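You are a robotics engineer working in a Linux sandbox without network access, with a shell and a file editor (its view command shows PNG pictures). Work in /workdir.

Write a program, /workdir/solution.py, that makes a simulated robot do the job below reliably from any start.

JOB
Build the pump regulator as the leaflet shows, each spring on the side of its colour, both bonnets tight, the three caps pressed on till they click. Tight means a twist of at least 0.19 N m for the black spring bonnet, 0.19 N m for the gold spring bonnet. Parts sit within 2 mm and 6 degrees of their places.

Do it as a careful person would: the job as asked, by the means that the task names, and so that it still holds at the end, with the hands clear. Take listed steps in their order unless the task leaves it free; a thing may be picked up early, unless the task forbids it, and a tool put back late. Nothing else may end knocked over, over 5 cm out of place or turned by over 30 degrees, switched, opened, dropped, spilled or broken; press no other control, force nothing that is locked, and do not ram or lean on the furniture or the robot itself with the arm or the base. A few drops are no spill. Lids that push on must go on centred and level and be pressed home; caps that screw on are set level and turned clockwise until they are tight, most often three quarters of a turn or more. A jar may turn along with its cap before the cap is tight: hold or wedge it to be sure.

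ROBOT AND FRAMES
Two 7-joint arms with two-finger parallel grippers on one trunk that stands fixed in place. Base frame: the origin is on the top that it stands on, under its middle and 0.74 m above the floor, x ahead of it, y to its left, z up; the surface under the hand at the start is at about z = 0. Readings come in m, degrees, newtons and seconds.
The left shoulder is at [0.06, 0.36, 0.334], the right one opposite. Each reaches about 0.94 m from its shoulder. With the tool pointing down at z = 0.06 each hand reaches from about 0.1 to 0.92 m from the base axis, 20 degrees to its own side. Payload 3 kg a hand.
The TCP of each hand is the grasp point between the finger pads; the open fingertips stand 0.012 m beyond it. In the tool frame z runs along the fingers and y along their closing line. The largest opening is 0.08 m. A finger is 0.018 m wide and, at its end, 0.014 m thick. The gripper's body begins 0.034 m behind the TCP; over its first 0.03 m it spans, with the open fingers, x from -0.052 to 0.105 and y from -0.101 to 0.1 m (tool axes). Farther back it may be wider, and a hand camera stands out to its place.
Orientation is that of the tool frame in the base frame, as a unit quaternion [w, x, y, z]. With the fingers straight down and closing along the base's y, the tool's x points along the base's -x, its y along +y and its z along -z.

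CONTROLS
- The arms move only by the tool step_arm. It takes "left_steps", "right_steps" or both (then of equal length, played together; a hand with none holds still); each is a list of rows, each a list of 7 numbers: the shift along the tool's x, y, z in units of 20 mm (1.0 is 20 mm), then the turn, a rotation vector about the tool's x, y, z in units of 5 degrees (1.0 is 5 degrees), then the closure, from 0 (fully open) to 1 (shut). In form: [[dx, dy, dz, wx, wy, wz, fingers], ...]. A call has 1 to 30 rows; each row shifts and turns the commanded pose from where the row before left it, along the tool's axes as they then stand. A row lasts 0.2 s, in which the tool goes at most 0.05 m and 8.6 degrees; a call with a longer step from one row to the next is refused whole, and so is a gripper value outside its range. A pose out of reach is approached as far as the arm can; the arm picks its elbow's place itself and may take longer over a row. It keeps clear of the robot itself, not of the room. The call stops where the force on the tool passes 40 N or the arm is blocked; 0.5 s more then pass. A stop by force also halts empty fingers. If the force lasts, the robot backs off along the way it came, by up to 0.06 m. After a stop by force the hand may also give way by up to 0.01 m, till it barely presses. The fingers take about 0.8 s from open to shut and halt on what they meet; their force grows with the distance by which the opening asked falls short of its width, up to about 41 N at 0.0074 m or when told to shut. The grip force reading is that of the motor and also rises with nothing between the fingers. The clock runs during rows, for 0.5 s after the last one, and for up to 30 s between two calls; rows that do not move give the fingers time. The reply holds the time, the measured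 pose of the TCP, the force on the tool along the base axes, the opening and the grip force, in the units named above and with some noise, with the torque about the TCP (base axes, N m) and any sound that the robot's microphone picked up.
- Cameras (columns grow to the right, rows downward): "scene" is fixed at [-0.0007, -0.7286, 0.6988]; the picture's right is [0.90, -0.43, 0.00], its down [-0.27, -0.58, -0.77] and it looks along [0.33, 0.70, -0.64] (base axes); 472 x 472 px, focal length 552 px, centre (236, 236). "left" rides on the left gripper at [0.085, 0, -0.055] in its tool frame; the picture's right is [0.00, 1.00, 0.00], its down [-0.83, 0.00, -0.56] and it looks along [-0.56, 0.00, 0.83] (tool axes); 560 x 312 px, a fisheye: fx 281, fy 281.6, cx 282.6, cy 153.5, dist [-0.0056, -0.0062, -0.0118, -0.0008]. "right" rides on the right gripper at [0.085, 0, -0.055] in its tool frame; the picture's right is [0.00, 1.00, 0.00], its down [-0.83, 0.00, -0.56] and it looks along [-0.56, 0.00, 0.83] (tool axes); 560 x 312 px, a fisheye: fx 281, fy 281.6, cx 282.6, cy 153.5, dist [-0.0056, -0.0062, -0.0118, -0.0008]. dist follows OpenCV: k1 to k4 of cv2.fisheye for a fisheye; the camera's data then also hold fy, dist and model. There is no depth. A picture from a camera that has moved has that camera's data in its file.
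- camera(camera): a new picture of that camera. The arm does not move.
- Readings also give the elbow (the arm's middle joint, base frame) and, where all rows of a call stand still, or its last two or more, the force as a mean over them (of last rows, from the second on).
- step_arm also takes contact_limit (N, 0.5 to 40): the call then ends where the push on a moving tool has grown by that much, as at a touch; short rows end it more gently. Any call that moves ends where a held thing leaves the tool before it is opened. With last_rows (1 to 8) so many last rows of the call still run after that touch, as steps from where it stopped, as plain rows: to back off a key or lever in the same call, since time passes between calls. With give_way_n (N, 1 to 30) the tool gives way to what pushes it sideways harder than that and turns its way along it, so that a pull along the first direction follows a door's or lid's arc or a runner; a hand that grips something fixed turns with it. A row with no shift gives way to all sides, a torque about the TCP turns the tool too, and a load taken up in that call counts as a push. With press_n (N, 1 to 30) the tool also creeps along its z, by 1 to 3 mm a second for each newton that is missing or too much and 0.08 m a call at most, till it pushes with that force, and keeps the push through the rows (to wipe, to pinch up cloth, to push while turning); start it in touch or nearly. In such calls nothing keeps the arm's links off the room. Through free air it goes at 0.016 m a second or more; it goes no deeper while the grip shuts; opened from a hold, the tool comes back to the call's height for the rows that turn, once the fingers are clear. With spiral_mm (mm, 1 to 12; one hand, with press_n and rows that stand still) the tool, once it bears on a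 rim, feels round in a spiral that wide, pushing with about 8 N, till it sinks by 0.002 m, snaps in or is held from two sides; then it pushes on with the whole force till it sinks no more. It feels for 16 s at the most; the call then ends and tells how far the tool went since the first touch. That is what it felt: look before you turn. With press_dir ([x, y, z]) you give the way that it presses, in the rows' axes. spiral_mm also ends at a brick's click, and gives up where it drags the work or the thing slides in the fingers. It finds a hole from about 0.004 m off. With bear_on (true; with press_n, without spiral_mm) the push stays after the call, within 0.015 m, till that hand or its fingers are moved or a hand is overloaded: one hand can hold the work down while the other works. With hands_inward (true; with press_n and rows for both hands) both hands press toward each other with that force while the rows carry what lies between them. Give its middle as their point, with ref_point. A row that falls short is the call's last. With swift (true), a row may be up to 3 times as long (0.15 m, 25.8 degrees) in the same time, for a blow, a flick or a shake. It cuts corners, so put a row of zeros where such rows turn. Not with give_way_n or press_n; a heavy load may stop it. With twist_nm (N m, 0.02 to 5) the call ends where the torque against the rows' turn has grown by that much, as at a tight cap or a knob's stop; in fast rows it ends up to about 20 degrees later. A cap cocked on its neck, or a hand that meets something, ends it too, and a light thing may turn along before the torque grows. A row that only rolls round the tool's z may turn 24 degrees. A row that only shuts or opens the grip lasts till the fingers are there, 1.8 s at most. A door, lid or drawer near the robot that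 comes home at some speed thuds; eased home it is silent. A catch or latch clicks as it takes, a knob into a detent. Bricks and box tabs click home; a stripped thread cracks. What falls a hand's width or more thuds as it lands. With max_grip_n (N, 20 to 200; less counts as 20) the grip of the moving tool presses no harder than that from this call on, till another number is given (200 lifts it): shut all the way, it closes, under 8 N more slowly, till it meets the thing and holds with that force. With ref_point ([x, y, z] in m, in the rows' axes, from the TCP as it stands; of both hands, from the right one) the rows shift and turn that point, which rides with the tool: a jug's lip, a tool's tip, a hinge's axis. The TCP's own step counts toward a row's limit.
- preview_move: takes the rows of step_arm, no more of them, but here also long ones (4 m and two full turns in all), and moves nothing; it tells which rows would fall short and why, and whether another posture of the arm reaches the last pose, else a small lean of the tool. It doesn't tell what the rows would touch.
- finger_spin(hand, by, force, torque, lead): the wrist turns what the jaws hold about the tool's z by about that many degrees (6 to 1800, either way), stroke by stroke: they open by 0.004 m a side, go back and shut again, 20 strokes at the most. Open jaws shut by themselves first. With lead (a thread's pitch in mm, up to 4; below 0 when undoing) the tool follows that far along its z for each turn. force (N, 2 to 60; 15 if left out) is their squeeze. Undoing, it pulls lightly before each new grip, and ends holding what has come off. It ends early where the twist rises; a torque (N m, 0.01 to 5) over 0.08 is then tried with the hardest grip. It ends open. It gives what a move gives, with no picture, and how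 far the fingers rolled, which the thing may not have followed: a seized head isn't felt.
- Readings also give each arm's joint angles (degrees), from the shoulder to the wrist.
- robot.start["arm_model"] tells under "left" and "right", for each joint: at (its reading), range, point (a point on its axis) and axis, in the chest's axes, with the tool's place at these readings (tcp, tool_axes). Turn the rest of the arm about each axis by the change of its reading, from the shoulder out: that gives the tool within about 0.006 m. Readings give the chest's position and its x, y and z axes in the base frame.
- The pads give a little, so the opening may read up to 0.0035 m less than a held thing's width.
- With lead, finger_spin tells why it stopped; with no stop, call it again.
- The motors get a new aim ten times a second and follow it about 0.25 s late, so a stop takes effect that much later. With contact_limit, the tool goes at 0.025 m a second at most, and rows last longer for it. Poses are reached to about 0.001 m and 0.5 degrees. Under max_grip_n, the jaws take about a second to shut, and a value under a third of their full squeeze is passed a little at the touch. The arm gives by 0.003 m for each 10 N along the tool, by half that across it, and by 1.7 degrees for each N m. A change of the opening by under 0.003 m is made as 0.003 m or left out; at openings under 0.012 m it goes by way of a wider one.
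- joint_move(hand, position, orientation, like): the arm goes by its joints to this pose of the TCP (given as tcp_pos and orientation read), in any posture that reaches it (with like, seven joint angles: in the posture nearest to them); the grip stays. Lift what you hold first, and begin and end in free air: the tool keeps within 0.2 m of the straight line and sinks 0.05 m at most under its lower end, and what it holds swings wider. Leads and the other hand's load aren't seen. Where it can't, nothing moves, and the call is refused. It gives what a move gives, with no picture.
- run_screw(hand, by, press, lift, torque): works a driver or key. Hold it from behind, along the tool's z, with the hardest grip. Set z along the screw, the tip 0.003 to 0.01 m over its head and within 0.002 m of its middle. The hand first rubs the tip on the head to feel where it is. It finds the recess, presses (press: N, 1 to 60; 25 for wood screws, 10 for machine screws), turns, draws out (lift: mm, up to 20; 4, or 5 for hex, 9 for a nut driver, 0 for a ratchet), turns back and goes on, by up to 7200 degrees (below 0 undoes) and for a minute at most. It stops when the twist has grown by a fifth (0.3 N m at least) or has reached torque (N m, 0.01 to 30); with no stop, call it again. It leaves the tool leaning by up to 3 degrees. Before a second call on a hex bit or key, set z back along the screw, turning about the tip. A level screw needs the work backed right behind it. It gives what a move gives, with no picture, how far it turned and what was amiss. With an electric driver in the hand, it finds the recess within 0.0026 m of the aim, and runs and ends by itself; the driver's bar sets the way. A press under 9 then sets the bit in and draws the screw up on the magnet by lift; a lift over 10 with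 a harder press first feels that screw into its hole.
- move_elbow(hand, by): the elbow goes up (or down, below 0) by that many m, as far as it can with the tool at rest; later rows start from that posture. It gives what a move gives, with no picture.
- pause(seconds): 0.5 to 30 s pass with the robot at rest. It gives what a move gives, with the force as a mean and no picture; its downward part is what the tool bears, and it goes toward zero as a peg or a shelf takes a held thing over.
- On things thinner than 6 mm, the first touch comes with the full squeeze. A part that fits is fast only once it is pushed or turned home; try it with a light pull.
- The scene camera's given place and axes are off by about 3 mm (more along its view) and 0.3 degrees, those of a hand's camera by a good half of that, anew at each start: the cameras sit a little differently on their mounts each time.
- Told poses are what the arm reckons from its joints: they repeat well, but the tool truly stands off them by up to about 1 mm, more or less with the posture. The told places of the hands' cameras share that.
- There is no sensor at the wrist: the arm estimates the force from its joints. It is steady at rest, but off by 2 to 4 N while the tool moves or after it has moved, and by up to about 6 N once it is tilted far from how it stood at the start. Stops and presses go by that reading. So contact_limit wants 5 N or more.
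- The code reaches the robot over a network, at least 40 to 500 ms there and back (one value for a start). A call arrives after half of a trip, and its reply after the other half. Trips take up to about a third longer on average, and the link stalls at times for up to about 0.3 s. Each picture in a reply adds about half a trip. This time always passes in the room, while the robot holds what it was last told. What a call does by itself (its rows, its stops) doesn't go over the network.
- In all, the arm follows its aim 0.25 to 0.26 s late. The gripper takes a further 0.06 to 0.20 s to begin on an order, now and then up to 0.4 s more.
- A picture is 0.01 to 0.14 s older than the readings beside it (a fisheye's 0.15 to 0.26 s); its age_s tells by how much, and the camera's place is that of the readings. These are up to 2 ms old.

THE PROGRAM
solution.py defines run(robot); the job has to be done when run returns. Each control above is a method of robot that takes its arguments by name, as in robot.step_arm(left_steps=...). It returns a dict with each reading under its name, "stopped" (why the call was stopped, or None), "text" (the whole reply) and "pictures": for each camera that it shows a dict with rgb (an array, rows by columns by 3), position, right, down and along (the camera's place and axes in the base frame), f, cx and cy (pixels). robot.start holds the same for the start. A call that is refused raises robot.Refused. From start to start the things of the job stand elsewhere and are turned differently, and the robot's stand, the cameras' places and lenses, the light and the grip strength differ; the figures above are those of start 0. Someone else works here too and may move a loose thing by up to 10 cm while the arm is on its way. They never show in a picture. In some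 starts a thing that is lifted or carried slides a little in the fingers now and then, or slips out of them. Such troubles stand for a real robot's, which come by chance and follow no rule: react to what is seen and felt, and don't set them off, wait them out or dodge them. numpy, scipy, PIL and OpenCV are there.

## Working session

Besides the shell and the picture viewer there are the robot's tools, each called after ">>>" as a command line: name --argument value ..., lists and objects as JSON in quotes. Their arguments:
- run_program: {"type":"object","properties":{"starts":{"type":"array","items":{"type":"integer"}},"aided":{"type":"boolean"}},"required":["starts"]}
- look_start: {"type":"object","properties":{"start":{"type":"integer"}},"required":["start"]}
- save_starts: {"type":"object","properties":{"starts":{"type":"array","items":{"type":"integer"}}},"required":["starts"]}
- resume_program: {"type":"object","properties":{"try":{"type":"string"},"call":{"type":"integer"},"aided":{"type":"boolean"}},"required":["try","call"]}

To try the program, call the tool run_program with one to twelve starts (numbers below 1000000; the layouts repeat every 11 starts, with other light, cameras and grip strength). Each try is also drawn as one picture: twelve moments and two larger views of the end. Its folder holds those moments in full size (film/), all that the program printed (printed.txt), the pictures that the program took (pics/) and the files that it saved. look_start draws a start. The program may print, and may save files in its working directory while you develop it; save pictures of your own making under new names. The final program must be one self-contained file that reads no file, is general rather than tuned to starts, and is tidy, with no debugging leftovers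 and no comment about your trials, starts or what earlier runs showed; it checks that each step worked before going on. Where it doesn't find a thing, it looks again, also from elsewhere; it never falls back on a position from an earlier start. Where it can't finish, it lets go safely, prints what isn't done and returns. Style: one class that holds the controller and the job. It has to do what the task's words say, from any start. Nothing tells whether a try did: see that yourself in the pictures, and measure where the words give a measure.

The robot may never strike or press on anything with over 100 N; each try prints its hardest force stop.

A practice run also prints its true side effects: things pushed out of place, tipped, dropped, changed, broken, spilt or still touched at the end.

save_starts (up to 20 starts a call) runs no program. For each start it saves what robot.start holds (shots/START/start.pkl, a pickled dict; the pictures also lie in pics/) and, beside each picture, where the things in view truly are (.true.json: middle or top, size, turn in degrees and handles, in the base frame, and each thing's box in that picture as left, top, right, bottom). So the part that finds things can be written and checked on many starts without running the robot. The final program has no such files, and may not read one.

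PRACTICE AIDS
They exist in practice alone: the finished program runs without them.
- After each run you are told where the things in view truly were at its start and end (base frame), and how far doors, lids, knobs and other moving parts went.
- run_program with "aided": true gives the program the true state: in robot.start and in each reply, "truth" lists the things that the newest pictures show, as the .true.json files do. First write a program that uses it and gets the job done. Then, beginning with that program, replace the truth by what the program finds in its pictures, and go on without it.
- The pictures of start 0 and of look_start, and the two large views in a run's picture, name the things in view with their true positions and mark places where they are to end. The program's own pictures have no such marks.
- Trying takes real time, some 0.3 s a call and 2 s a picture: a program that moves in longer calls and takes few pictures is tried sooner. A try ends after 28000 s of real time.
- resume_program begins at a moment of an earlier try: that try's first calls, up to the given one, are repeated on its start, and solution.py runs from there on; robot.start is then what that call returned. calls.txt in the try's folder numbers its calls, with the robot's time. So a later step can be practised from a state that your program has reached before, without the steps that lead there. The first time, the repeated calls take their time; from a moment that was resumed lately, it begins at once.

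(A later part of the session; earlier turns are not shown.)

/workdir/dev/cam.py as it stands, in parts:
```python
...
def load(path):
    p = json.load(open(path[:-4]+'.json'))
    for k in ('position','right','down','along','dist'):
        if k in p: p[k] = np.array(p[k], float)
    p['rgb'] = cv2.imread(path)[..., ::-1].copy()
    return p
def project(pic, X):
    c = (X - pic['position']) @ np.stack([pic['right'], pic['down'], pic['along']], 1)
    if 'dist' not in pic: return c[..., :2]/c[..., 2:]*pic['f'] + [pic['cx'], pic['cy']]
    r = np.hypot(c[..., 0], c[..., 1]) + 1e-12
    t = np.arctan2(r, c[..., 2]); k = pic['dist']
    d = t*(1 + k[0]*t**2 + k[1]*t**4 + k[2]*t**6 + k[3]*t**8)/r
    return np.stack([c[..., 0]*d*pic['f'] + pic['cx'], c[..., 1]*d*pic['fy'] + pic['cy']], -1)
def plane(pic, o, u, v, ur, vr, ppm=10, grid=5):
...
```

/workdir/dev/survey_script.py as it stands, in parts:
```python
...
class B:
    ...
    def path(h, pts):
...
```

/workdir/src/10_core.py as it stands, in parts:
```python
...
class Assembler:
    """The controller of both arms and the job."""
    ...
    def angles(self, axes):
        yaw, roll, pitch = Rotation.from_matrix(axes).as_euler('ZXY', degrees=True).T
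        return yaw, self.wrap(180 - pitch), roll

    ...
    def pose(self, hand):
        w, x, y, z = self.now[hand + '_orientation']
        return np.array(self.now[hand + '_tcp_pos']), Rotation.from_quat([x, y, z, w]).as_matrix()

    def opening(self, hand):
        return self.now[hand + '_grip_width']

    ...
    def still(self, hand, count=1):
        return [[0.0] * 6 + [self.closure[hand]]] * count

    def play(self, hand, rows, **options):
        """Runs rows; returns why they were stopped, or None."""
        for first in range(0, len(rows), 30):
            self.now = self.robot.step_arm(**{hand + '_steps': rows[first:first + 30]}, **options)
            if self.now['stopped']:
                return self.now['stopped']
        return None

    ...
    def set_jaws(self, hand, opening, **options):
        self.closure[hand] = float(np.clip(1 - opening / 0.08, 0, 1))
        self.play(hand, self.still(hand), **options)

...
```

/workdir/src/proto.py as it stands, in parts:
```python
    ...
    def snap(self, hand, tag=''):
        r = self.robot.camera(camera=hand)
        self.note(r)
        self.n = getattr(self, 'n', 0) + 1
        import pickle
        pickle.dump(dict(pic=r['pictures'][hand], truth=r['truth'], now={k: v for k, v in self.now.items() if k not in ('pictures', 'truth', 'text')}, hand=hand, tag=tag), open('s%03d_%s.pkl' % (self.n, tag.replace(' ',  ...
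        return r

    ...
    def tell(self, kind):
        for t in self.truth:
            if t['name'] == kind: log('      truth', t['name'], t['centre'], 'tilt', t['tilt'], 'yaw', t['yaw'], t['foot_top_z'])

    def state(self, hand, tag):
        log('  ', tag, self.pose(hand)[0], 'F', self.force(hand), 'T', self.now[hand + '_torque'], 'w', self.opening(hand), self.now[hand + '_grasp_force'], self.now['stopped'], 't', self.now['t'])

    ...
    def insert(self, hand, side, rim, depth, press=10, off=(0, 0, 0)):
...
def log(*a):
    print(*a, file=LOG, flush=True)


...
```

View /tmp/b.png

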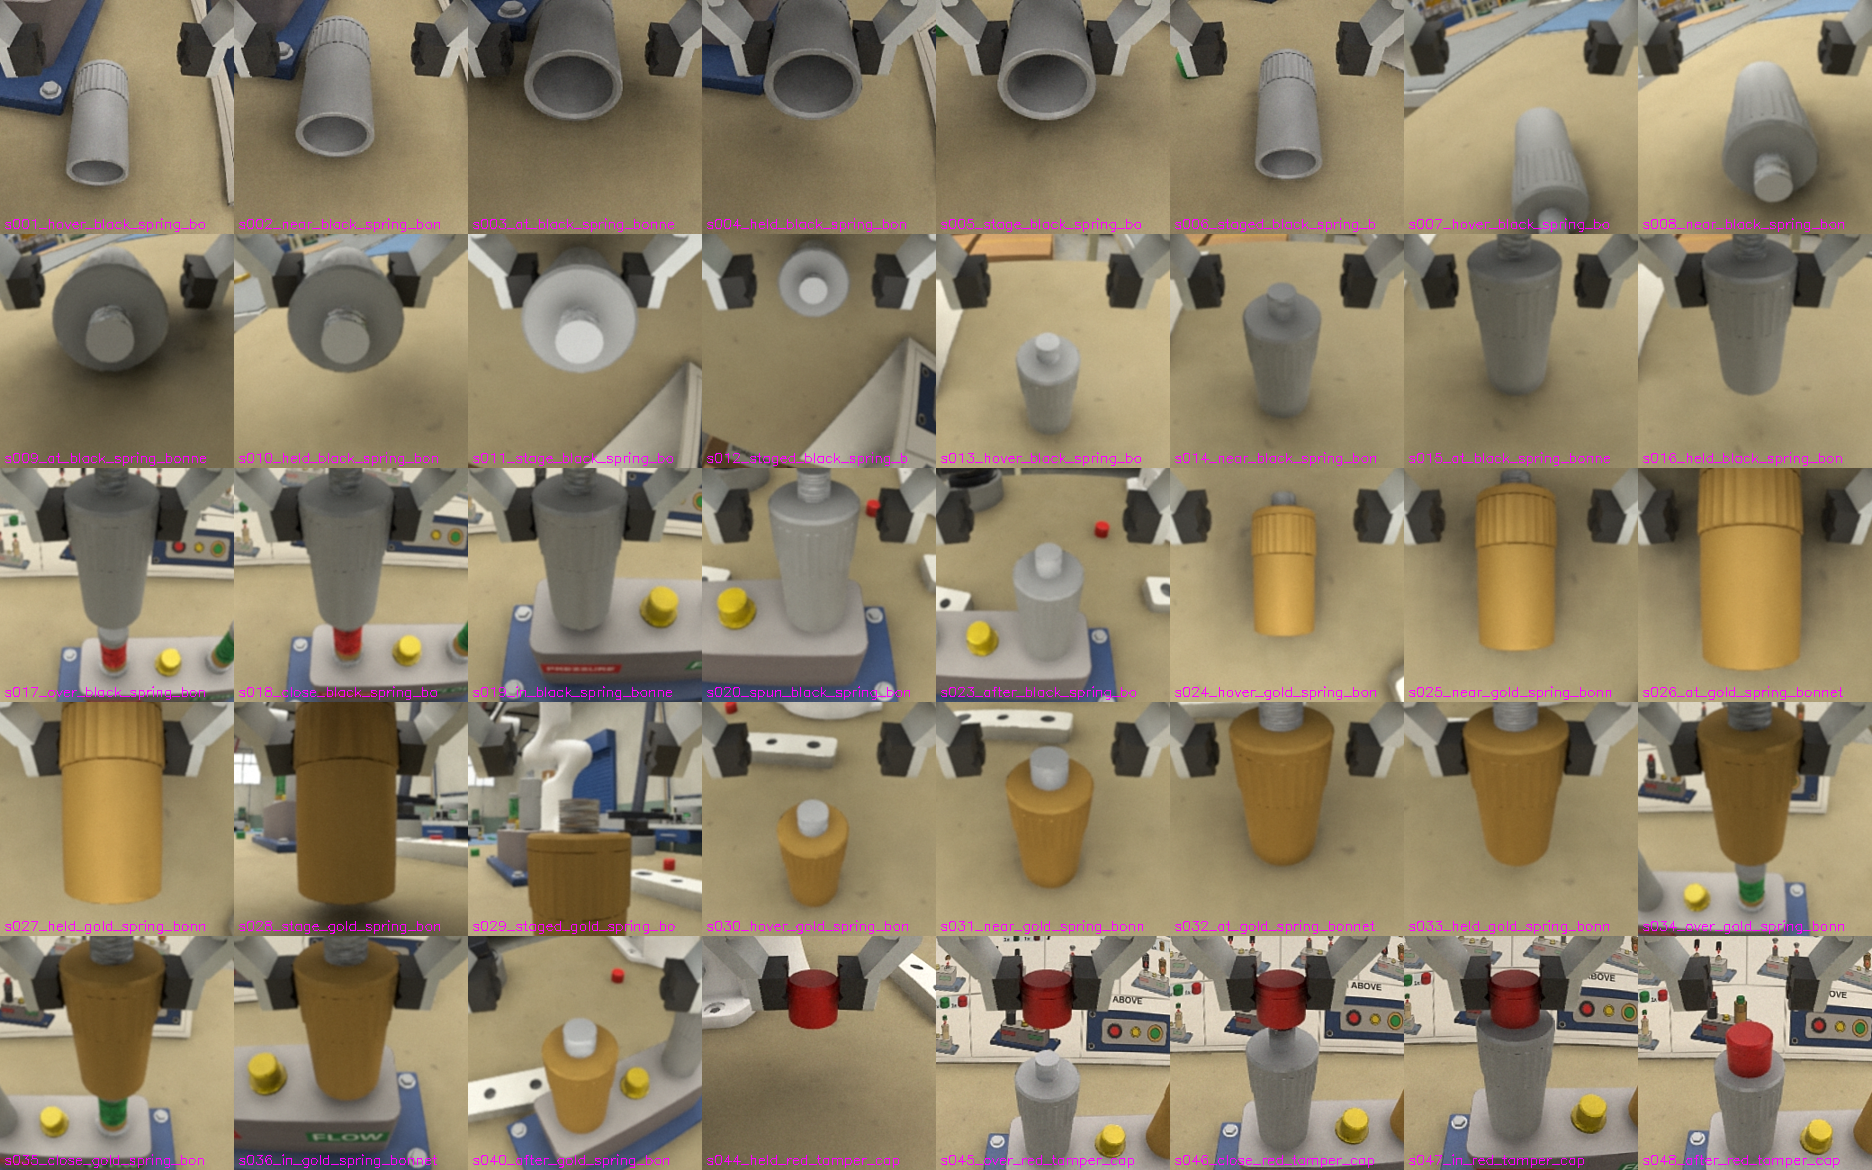

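```bash
cd /workdir && wc -l runs/016_start10/calls.txt && grep -n -i "finger_spin" runs/016_start10/calls.txt | cut -c1-250; grep -n "spin\|SAY\|truth.*bonnet" runs/016_start10/log.txt | cut -c1-420 | sed -n 5,40p
```

```text
636 runs/016_start10/calls.txt
515:515 682.1 s finger_spin
517:517 710.7 s finger_spin
519:519 739.6 s finger_spin
565:565 812.1 s finger_spin
567:567 840.7 s finger_spin
569:569 869.7 s finger_spin
35:      truth black spring bonnet [0.465, -0.174, 0.052] tilt 1 yaw -115.0 [0.01, 0.095]
38:      truth black spring bonnet [0.467, -0.174, 0.042] tilt 0 yaw -116.0 [0.0, 0.084]
46:      truth black spring bonnet [0.467, -0.174, 0.083] tilt 0 yaw -116.0 [0.04, 0.125]
50:      truth black spring bonnet [0.32, 0.128, 0.2] tilt 0 yaw -115.0 [0.158, 0.242]
55:      truth black spring bonnet [0.318, 0.128, 0.119] tilt 0 yaw -115.0 [0.077, 0.162]
56:   spin [0.3204 0.128  0.14  ] F [-0.9 -0.3 -0.2] T [-0.04, -0.04, -0.03] w 0.0536 0.1 None t 682.1
57:   SAY ['fingers rolled: 360.0', 'strokes: 3']
58:      truth black spring bonnet [0.32, 0.128, 0.115] tilt 0 yaw -116.0 [0.073, 0.157]
59:   spin [0.3191 0.1282 0.1382] F [-1.1  0.6  0.3] T [-0.06, 0.03, -0.11] w 0.0536 0.0 None t 710.7
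60:   SAY ['fingers rolled: 360.0', 'strokes: 3']
61:      truth black spring bonnet [0.32, 0.128, 0.113] tilt 0 yaw -117.0 [0.071, 0.155]
62:   spin [0.3195 0.1279 0.1365] F [-0.1 -0.5 -0.9] T [0.14, -0.09, -0.02] w 0.0536 0.0 None t 739.6
63:   SAY ['fingers rolled: 360.0', 'strokes: 3']
64:      truth black spring bonnet [0.32, 0.128, 0.112] tilt 0 yaw -117.0 [0.07, 0.154]
66:      truth black spring bonnet [0.32, 0.128, 0.112] tilt 0 yaw -117.0 [0.07, 0.154]
75:      truth gold spring bonnet [0.358, 0.425, 0.059] tilt 89 yaw 132.0 [0.039, 0.079]
81:      truth gold spring bonnet [0.39, 0.401, 0.052] tilt 1 yaw 60.0 [0.01, 0.095]
84:      truth gold spring bonnet [0.39, 0.4, 0.042] tilt 0 yaw 60.0 [0.0, 0.084]
93:      truth gold spring bonnet [0.39, 0.401, 0.083] tilt 0 yaw 60.0 [0.041, 0.125]
97:      truth gold spring bonnet [0.321, 0.032, 0.199] tilt 0 yaw -130.0 [0.157, 0.241]
102:      truth gold spring bonnet [0.32, 0.032, 0.115] tilt 0 yaw -130.0 [0.073, 0.157]
103:   spin [0.319  0.0324 0.1391] F [  3.9  -7.9 -14.8] T [0.17, -0.06, 0.04] w 0.0382 23.4 the force on the tool passed its limit at 48 N (the readings are from after the stop); the commanded pose is now the measured one t 812.1
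104:   SAY ['stops so far: 1, the hardest at 48 N', 'stopped: the force on the tool passed its limit at 48 N (the readings are from after the stop); the commanded pose is now the measured one', 'fingers rolled: 184.0', 'strokes: 2']
105:      truth gold spring bonnet [0.32, 0.032, 0.114] tilt 0 yaw 28.0 [0.072, 0.156]
106:   spin [0.3206 0.0325 0.1441] F [-2.4  0.  -0.9] T [-0.02, -0.24, 0.01] w 0.0582 0.0 None t 840.7
107:   SAY ['stops so far: 1, the hardest at 48 N', 'fingers rolled: 360.0', 'strokes: 3']
108:      truth gold spring bonnet [0.32, 0.032, 0.113] tilt 0 yaw 28.0 [0.071, 0.155]
109:   spin [0.3199 0.032  0.1425] F [-2.   0.2 -1.2] T [0.04, -0.11, 0.03] w 0.0582 0.0 None t 869.7
110:   SAY ['stops so far: 1, the hardest at 48 N', 'fingers rolled: 360.0', 'strokes: 3']
111:      truth gold spring bonnet [0.32, 0.032, 0.111] tilt 0 yaw 29.0 [0.069, 0.153]
113:      truth gold spring bonnet [0.32, 0.032, 0.111] tilt 0 yaw 29.0 [0.069, 0.153]
152:   SAY ['stops so far: 1, the hardest at 48 N']
154:   SAY ['heard: snap', 'stops so far: 1, the hardest at 48 N']
156:   SAY ['stops so far: 1, the hardest at 48 N']
180:   SAY ['stops so far: 1, the hardest at 48 N']
182:   SAY ['heard: snap', 'stops so far: 1, the hardest at 48 N']
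```

```bash
cd /workdir && cat > src/exp3.py <<'EOF'

def run(robot):
    import pickle
    now = robot.start
    robot.start = {**pickle.load(open('/workdir/shots/10/start.pkl', 'rb')), **now}
    a = Assembler(robot)
    hand = 'right' if abs(a.pose('right')[0][1]) < 0.5 else 'left'
    a.active = hand
    a.closure[hand] = 1 - a.opening(hand) / 0.08
    def full():
        log('   TEXT', [l for l in a.now['text'].split('\n') if not l.startswith(('left_', 'right_', 'chest', 't:', 'truth', 'left j', 'right j'))][:6], [k for k in a.now if not k.startswith(('left', 'right'))], a.now[hand + '_joint angles'])
    for k in range(3):
        a.now = robot.finger_spin(hand=hand, by=1080, force=30, torque=0.3, lead=1.5)
        a.state(hand, 'spin'); full()
        a.snap(hand, 'spun'); a.tell('black spring bonnet')
        if a.now['fingers rolled'] < 1000: break
    a.set_jaws(hand, 0.0); a.state(hand, 'shut')
    a.play(hand, a.still(hand, 3)); a.state(hand, 'still')
    for k in range(8):
        a.play(hand, [[0, 0, 0, 0, 0, 0.4, 1.0]] * 2 + a.still(hand, 3), twist_nm=0.5); a.state(hand, 'twist'); log(a.angles(a.pose(hand)[1]))
        if a.now['stopped'] or abs(a.now[hand + '_torque'][2]) > 0.45: break
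    full()
    a.set_jaws(hand, 0.055); a.state(hand, 'open')
    a.snap(hand, 'spun'); a.tell('black spring bonnet')
EOF
cat src/00_head.py src/10_core.py src/proto.py src/exp3.py > solution.py
```

```text
(no output)
```

>>> resume_program --try "016_start10" --call 519 --aided true

```text
start 10: the program ran to its end; ended at 808 s after 14 calls; force stops 0; side effects: none; picture: runs/017_start10/film.png
truly, at the start (base frame, m): pressure spool middle [0.249, 0.015, 0.033], turned -104.0 degrees; spring seat middle [0.121, 0.085, 0.008], turned -143.0 degrees; red regulator spring middle [0.335, -0.071, 0.018], turned -73.0 degrees; spring guide middle [0.192, 0.12, 0.011], turned -51.0 degrees; flow spool middle [0.296, 0.329, 0.027], turned 151.0 degrees; spring seat middle [0.344, -0.357, 0.008], turned 9.0 degrees; green regulator spring middle [0.279, 0.476, 0.018], turned -141.0 degrees; spring guide middle [0.38, 0.091, 0.011], turned 5.0 degrees; damping jet middle [0.15, 0.236, 0.009], turned -158.0 degrees; black spring bonnet middle [0.39, -0.034, 0.017], turned -83.0 degrees; red tamper cap middle [0.11, 0.207, 0.009], turned -79.0 degrees; gold spring bonnet middle [0.358, 0.425, 0.019], turned 152.0 degrees; green tamper cap middle [0.375, -0.163, 0.009], turned 2.0 degrees; jet cap middle [0.394, 0.222, 0.012], turned -16.0 degrees; regulator leaflet middle [0.577, 0.132, 0.133], turned -91.0 degrees; right spool carrier middle [0.23, 0.32, 0.009], turned -90.0 degrees
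truly, at the end (base frame, m): spring seat middle [0.32, 0.032, 0.086], turned 10.0 degrees; green regulator spring middle [0.32, 0.032, 0.105], turned -21.0 degrees; spring guide middle [0.32, 0.032, 0.122], turned 5.0 degrees; black spring bonnet middle [0.32, 0.128, 0.109], turned 14.0 degrees; red tamper cap middle [0.11, 0.207, 0.009], turned -79.0 degrees; gold spring bonnet middle [0.358, 0.425, 0.019], turned 152.0 degrees; green tamper cap middle [0.375, -0.163, 0.009], turned 2.0 degrees; jet cap middle [0.32, 0.08, 0.071], turned -15.0 degrees; left spool carrier middle [0.236, -0.033, 0.009], turned -104.0 degrees; right spool carrier middle [0.23, 0.32, 0.009], turned -90.0 degrees; regulator leaflet middle [0.577, 0.132, 0.133], turned -91.0 degrees; valve coil middle [0.363, -0.81, 0.022], turned -90.0 degrees; valve coil middle [0.363, -0.885, 0.022], turned -90.0 degrees; valve coil middle [0.363, -0.96, 0.022], turned -90.0 degrees
```

```bash
cd /workdir; cut -c1-700 runs/017_start10/log.txt
```

```text
   spin [0.319  0.1279 0.1343] F [ 0.  -0.1 -1.4] T [0.03, 0.0, -0.03] w 0.0532 0.1 the twist at the wrist rose to the torque asked for t 788.6
   TEXT ['fingers rolled: 541.0', 'strokes: 5', 'stopped: the twist at the wrist rose to the torque asked for'] ['stopped', 'text', 't', 'chest position', 'chest axes', 'fingers rolled', 'strokes', 'truth', 'pictures'] [39.3, -9.5, 2.9, 165.7, 0.5, 23.8, -130.1]
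      truth black spring bonnet [0.32, 0.128, 0.109] tilt 0 yaw 19.0 [0.067, 0.151]
   shut [0.319  0.1279 0.1343] F [ 0.   0.  -1.3] T [0.02, -0.02, -0.02] w 0.0342 24.3 None t 790.2
   still [0.319  0.1279 0.1343] F [ 0.  -0.1 -1.4] T [0.01, -0.01, -0.03] w 0.0342 24.4 None t 791.5
   twist [0.3188 0.1279 0.1343] F [-0.6  0.7 -1.1] T [-0.03, -0.12, 0.26] w 0.0342 23.9 None t 794.0
(np.float64(-175.29946656489923), np.float64(-0.23372638643445498), np.float64(-0.10511341907148282))
   twist [0.3185 0.1278 0.1344] F [-2.   0.7 -1.2] T [-0.07, -0.05, 0.33] w 0.0342 24.2 None t 795.7
(np.float64(-179.19764544551546), np.float64(-0.229973905045199), np.float64(-0.11298124943506377))
   twist [0.3194 0.128  0.1342] F [-0.9  0.  -1.4] T [-0.08, -0.04, 0.2] w 0.0346 24.6 None t 797.4
(np.float64(176.56352285598385), np.float64(-0.22554234485494362), np.float64(-0.1213573150202796))
   twist [0.3195 0.1281 0.1342] F [-1.   0.7 -0.7] T [-0.27, -0.04, 0.23] w 0.0348 24.1 None t 799.1
(np.float64(172.6618912723496), np.float64(-0.33571921077759725), np.float64(-0.13634908555038938))
   twist [0.3197 0.1281 0.1342] F [-0.7  1.3 -1. ] T [-0.33, -0.08, 0.14] w 0.0348 23.6 None t 800.8
(np.float64(168.75030656684078), np.float64(-0.33094824298382264), np.float64(-0.1477620254084553))
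   twist [0.3198 0.1281 0.1342] F [-1.8  0.9 -1.9] T [-0.23, -0.13, 0.01] w 0.0344 24.3 None t 802.5
(np.float64(164.25861384857487), np.float64(-0.3247054296934948), np.float64(-0.16051952912457682))
   twist [0.3196 0.1281 0.1342] F [ 0.6  2.6 -1.4] T [-0.22, -0.05, 0.1] w 0.0342 24.1 None t 804.1
(np.float64(160.54834178331518), np.float64(-0.20645243451895112), np.float64(-0.15160387903224354))
   twist [0.3189 0.1284 0.1341] F [-0.9 -0.2 -1.3] T [0.0, 0.0, 0.33] w 0.0344 24.2 None t 806.2
(np.float64(157.04283479909532), np.float64(0.06841167552175875), np.float64(-0.33689775589857623))
   TEXT [] ['stopped', 'text', 't', 'chest position', 'chest axes', 'truth', 'pictures'] [43.2, -9.5, -1.5, 165.7, -1.3, 23.9, -160.2]
   open [0.3197 0.1278 0.134 ] F [-0.6 -0.8 -1.7] T [0.06, -0.02, -0.01] w 0.0556 0.1 None t 807.5
      truth black spring bonnet [0.32, 0.128, 0.109] tilt 0 yaw 14.0 [0.067, 0.151]
```

```bash
cd /workdir && sed -n '50,56p;93,104p' runs/016_start10/log.txt | cut -c1-260; sed -n '556,567p' runs/016_start10/calls.txt | cut -c1-200; python3 - <<'EOF'
import pickle,glob
for n in (19,20,36,37,38):
    p=pickle.load(open(glob.glob(f'/workdir/runs/016_start10/s{n:03d}*')[0],'rb'))
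    h=p['hand']; print(n,h,{k:v for k,v in p['now'].items() if k.startswith(h)})
EOF
```

```text
      truth black spring bonnet [0.32, 0.128, 0.2] tilt 0 yaw -115.0 [0.158, 0.242]
      settle 0 [-0.1  0.3 -0.5] 0.19
  target [0.3201 0.128  0.1956]
   descend [0.3188 0.128  0.1407] F [-0.2 -1.5 -1.4] T [0.07, 0.06, 0.05] w 0.035 24.3 stopped in row 30 (left hand): the force on the tool changed by as much as was asked; the commanded pose now lies on the row's line, as far along as the tool got t 662.0
  sunk 54.9
      truth black spring bonnet [0.318, 0.128, 0.119] tilt 0 yaw -115.0 [0.077, 0.162]
   spin [0.3204 0.128  0.14  ] F [-0.9 -0.3 -0.2] T [-0.04, -0.04, -0.03] w 0.0536 0.1 None t 682.1
      truth gold spring bonnet [0.39, 0.401, 0.083] tilt 0 yaw 60.0 [0.041, 0.125]
travel left [0.3202 0.032  0.2207] [-0.  0.  0.] top 0.221 miss 0.0013 None [-25.2, -49.7, 76.4, 146.4, 55.7, 63.5, 11.3]
      settle 0 [-1.1 -0.3 -0.7] 0.42
      settle 1 [-0.1  0.6  0.1] 0.41
      truth gold spring bonnet [0.321, 0.032, 0.199] tilt 0 yaw -130.0 [0.157, 0.241]
      settle 0 [ 0.1 -0.2  0.4] 0.42
  target [0.3202 0.032  0.1957]
   descend [0.3198 0.0319 0.1371] F [-0.1  0.1 -3.5] T [-0.09, -0.11, 0.01] w 0.0388 23.9 stopped in row 3 (left hand): the force on the tool changed by as much as was asked; the commanded pose now lies on the row's line, as far along as the tool got t 804.8
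  sunk 58.6
      truth gold spring bonnet [0.32, 0.032, 0.115] tilt 0 yaw -130.0 [0.073, 0.157]
   spin [0.319  0.0324 0.1391] F [  3.9  -7.9 -14.8] T [0.17, -0.06, 0.04] w 0.0382 23.4 the force on the tool passed its limit at 48 N (the readings are from after the stop); the commanded pose is now the measured one t 812.1
   SAY ['stops so far: 1, the hardest at 48 N', 'stopped: the force on the tool passed its limit at 48 N (the readings are from after the stop); the commanded pose is now the measured one', 'fingers rolled: 184.0', 'strokes: 2']
556 792.5 s step_arm
557 793.4 s step_arm
558 794.3 s step_arm
559 794.5 s camera
560 796.3 s step_arm
561 796.5 s camera
562 803.3 s step_arm
563 804.8 s step_arm
564 805.0 s camera
565 812.1 s finger_spin
566 812.3 s camera
567 840.7 s finger_spin
19 left {'left_tcp_pos': [0.3188, 0.128, 0.1407], 'left_orientation': [-0.003, -0.001, 1.0, -0.001], 'left_contact_force': [-0.2, -1.5, -1.4], 'left_torque': [0.07, 0.06, 0.05], 'left_grip_width': 0.035, 'left_grasp_force': 24.3, 'left_joint angles': [-9.7, -18.2, 59.1, 163.9, 33.1, 30.1, 18.7], 'left_elbow': [0.0141, 0.28, 0.647], "left joints allow a turn about the tool's z of": [250.0, -120.0]}
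20 left {'left_tcp_pos': [0.3204, 0.128, 0.14], 'left_orientation': [0.0, 1.0, -0.002, -0.003], 'left_contact_force': [-0.9, -0.3, -0.2], 'left_mean force': [-0.84, -0.26, -0.3], 'left_torque': [-0.04, -0.04, -0.03], 'left_grip_width': 0.0536, 'left_grasp_force': 0.1, 'left_joint angles': [27.4, -10.8, 16.1, 165.2, 7.5, 25.6, -143.8], 'left_elbow': [0.066, 0.331, 0.6589]}
36 left {'left_tcp_pos': [0.3198, 0.0319, 0.1371], 'left_orientation': [0.0, 0.003, 1.0, 0.001], 'left_contact_force': [-0.1, 0.1, -3.5], 'left_torque': [-0.09, -0.11, 0.01], 'left_grip_width': 0.0388, 'left_grasp_force': 23.9, 'left_joint angles': [-35.2, -47.0, 93.4, 147.3, 65.4, 53.3, 6.8], 'left_elbow': [-0.084, 0.158, 0.546], "left joints allow a turn about the tool's z of": [250.0, -50.0]}
37 left {'left_tcp_pos': [0.319, 0.0324, 0.1391], 'left_orientation': [0.002, 0.97, -0.242, 0.002], 'left_contact_force': [3.9, -7.9, -14.8], 'left_torque': [0.17, -0.06, 0.04], 'left_grip_width': 0.0382, 'left_grasp_force': 23.4, 'left_joint angles': [-47.9, 2.0, 98.8, 153.3, -4.4, 26.7, -153.1], 'left_elbow': [0.1188, 0.304, 0.6501]}
38 left {'left_tcp_pos': [0.3206, 0.0325, 0.1441], 'left_orientation': [-0.001, 0.971, -0.238, 0.003], 'left_contact_force': [-2.4, 0.0, -0.9], 'left_mean force': [-2.62, -0.23, -1.02], 'left_torque': [-0.02, -0.24, 0.01], 'left_grip_width': 0.0582, 'left_grasp_force': 0.0, 'left_joint angles': [-42.5, 30.0, 87.8, 149.4, -50.1, 41.0, -120.7], 'left_elbow': [0.234, 0.4081, 0.6061]}
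```

```bash
cd /workdir && cat > dev/data.py <<'EOF'
import glob, json, pickle, numpy as np, cv2, os
def load(path):
    p = json.load(open(path[:-4]+'.json'))
    p['rgb'] = cv2.imread(path)[..., ::-1].copy()
    return p
def surveys():
    out = {}
    for d in sorted(glob.glob('/workdir/runs/009_start*')):
        s = int(d.split('start')[1])
        pics = [(f.split('_')[-1][:-4], load(f)) for f in sorted(glob.glob(d+'/pics/*.png')) if '/000_' not in f]
        out[s] = (pics, json.load(open(d+'/truth.json')))
    for d in sorted(glob.glob('/workdir/runs/012_start*')) + ['/workdir/runs/014_start10']:
        s = int(d.split('start')[1]); ps = [pickle.load(open(f, 'rb')) for f in sorted(glob.glob(d+'/s00[1-8]_survey.pkl'))]
        T = {}
        for p in ps:
            for t in p['truth']: T[t['name'], tuple(np.round(t['centre'], 2))] = t
        out[s] = ([(p['hand'], p['pic']) for p in ps], list(T.values()))
    return out
def seq(run, n):
    return pickle.load(open(glob.glob(f'/workdir/runs/{run}/s{n:03d}_*.pkl')[0], 'rb'))
EOF
cat > /tmp/c.py <<'EOF'
import sys; sys.path.insert(0,'/workdir/dev')
from data import *
from cam import project
import collections
S=surveys()
np.set_printoptions(precision=2,suppress=True,linewidth=200)
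R=collections.defaultdict(list)
for s,(pics,T) in S.items():
    line=[]
    for hand in ('left','right'):
        tabs=[]
        for h,p in pics:
            if h!=hand: continue
            p={k:(np.array(v) if isinstance(v,list) else v) for k,v in p.items()}
            X=np.array([[x,y,0] for x in np.arange(.14,.44,.01) for y in np.arange(-.45,.5,.01)])
            uv=project(p,X).round().astype(int); ok=(uv[:,0]>30)&(uv[:,0]<530)&(uv[:,1]>=0)&(uv[:,1]<220)
            rgb=np.asarray(p['rgb']).astype(float)+2
            c=np.log(rgb[uv[ok,1],uv[ok,0]]); t=np.median(np.c_[c[:,0]-c[:,1],c[:,1]-c[:,2],c[:,1]],0); tabs.append(t)
            for o in T:
                uv=project(p,np.array(o['centre'])).round().astype(int)
                if 40<uv[0]<520 and 3<uv[1]<215 and np.linalg.norm(p['position']-o['centre'])<0.42:
                    c=np.log(rgb[uv[1]-1:uv[1]+2,uv[0]-1:uv[0]+2].mean((0,1)))
                    R[o['name']].append(np.array([c[0]-c[1],c[1]-c[2],c[1]])-t)
        line+= [np.mean(tabs,0),np.std(tabs,0)]
    print(s,*line)
for k,v in R.items(): print(k,len(v),*np.percentile(v,[10,50,90],axis=0).T)
print(list(S[0][0][0][1].keys()), type(S[0][0][0][1]['position']))
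EOF
python3 /tmp/c.py; python3 -c "
import pickle,numpy as np
s=pickle.load(open('/workdir/shots/10/start.pkl','rb')); print(s['arm_model']['left']['range'])"
```

```text
14 [0.1  0.26 5.04] [0.   0.01 0.07] [0.1  0.24 5.18] [0.   0.   0.02]
15 [0.12 0.26 4.93] [0.   0.   0.04] [0.13 0.28 4.92] [0.   0.   0.06]
16 [0.04 0.19 5.1 ] [0.   0.   0.05] [0.05 0.24 5.09] [0.   0.01 0.07]
17 [0.07 0.25 5.08] [0.   0.   0.03] [0.12 0.28 5.01] [0.   0.01 0.03]
18 [0.11 0.25 4.99] [0.   0.   0.04] [0.11 0.23 5.01] [0.   0.   0.07]
19 [0.06 0.26 5.06] [0.   0.   0.05] [0.09 0.27 5.19] [0.   0.   0.05]
20 [0.11 0.29 4.99] [0.   0.01 0.05] [0.1  0.26 5.11] [0.   0.   0.04]
21 [0.09 0.27 5.13] [0.   0.   0.05] [0.06 0.26 5.16] [0.   0.   0.04]
22 [0.06 0.21 4.97] [0.   0.   0.05] [0.08 0.24 4.97] [0.   0.01 0.04]
23 [0.1  0.3  5.05] [0.   0.01 0.04] [0.09 0.28 4.93] [0.   0.   0.06]
24 [0.05 0.23 5.17] [0.   0.   0.04] [0.05 0.19 5.12] [0.   0.   0.04]
0 [0.07 0.22 5.26] [0.   0.   0.07] [0.09 0.23 5.2 ] [0.   0.   0.04]
1 [0.1  0.26 5.02] [0.   0.01 0.04] [0.1  0.26 5.  ] [0.   0.   0.05]
2 [0.11 0.23 5.08] [0.   0.   0.05] [0.07 0.23 5.14] [0.   0.01 0.05]
5 [0.09 0.24 5.05] [0.   0.   0.06] [0.08 0.24 5.  ] [0.   0.01 0.08]
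7 [-0.02  0.19  5.03] [0.   0.   0.05] [0.04 0.22 5.03] [0.   0.   0.01]
10 [0.09 0.27 5.06] [0.   0.   0.03] [0.1  0.26 5.12] [0.   0.01 0.07]
spring guide 86 [-0.08 -0.08 -0.07] [-0.25 -0.23 -0.21] [-0.01  0.14  0.19]
red tamper cap 37 [0.86 1.05 1.22] [-0.23 -0.21 -0.2 ] [-0.95 -0.75 -0.53]
red regulator spring 50 [0.94 1.11 1.26] [-0.21 -0.17 -0.13] [-1.59 -1.21 -0.88]
flow spool 46 [-0.09 -0.07 -0.06] [-0.24 -0.21 -0.17] [-0.39 -0.2   0.01]
left spool carrier 37 [-0.08 -0.08 -0.07] [-0.23 -0.22 -0.21] [-0.32 -0.07  0.35]
pressure spool 45 [-0.09 -0.08 -0.07] [-0.24 -0.22 -0.2 ] [-0.17 -0.05  0.05]
spring seat 70 [0.16 0.19 0.28] [0.38 0.47 0.72] [-1.21 -0.48 -0.3 ]
green regulator spring 34 [-1.07 -0.96 -0.88] [0.33 0.37 0.48] [-1.26 -0.35 -0.11]
damping jet 36 [0.13 0.15 0.19] [0.3  0.38 0.5 ] [-0.48 -0.1   0.02]
gold spring bonnet 43 [0.13 0.14 0.15] [0.35 0.37 0.41] [-0.07  0.04  0.1 ]
jet cap 40 [-0.02  0.01  0.05] [0.63 0.86 1.61] [0.02 0.3  0.39]
right spool carrier 18 [-0.08 -0.08 -0.07] [-0.23 -0.22 -0.2 ] [-0.43  0.06  0.26]
black spring bonnet 58 [-0.09 -0.09 -0.08] [-0.25 -0.23 -0.22] [0.1  0.18 0.26]
green tamper cap 41 [-1.08 -0.95 -0.74] [0.22 0.34 0.39] [0.02 0.11 0.17]
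regulator leaflet 4 [-0.06 -0.05 -0.05] [-0.19 -0.17 -0.16] [0.2  0.25 0.28]
['position', 'right', 'down', 'along', 'f', 'cx', 'cy', 'fy', 'dist', 'model', 'age_s', 'rgb'] <class 'numpy.ndarray'>
[[-164.0, 164.0], [-99.0, 99.0], [-164.0, 164.0], [6.0, 174.0], [-164.0, 164.0], [-33.0, 179.0], [-209.0, 119.0]]
```

```bash
cd /workdir && cat > /tmp/z.py <<'EOF'
import sys; sys.path.insert(0,'/workdir/dev')
from data import *
from cam import *
ims=[]
for run,n in (('014_start10',16),('014_start10',13),('014_start10',29),('014_start10',37)):
    p=seq(run,n)['pic']
    ims.append(np.vstack([plane(p,[0.32,0.08,0.078],[0,-1,0],[1,0,0],(-85,85),(-22,22),5),plane(p,[0.32,0.08,0.068],[0,-1,0],[1,0,0],(-85,85),(-35,35),5)]))
cv2.imwrite('/tmp/a.png',np.vstack([np.hstack(ims[:2]),np.hstack(ims[2:])]))
EOF
python3 /tmp/z.py
```

```text
(no output)
```

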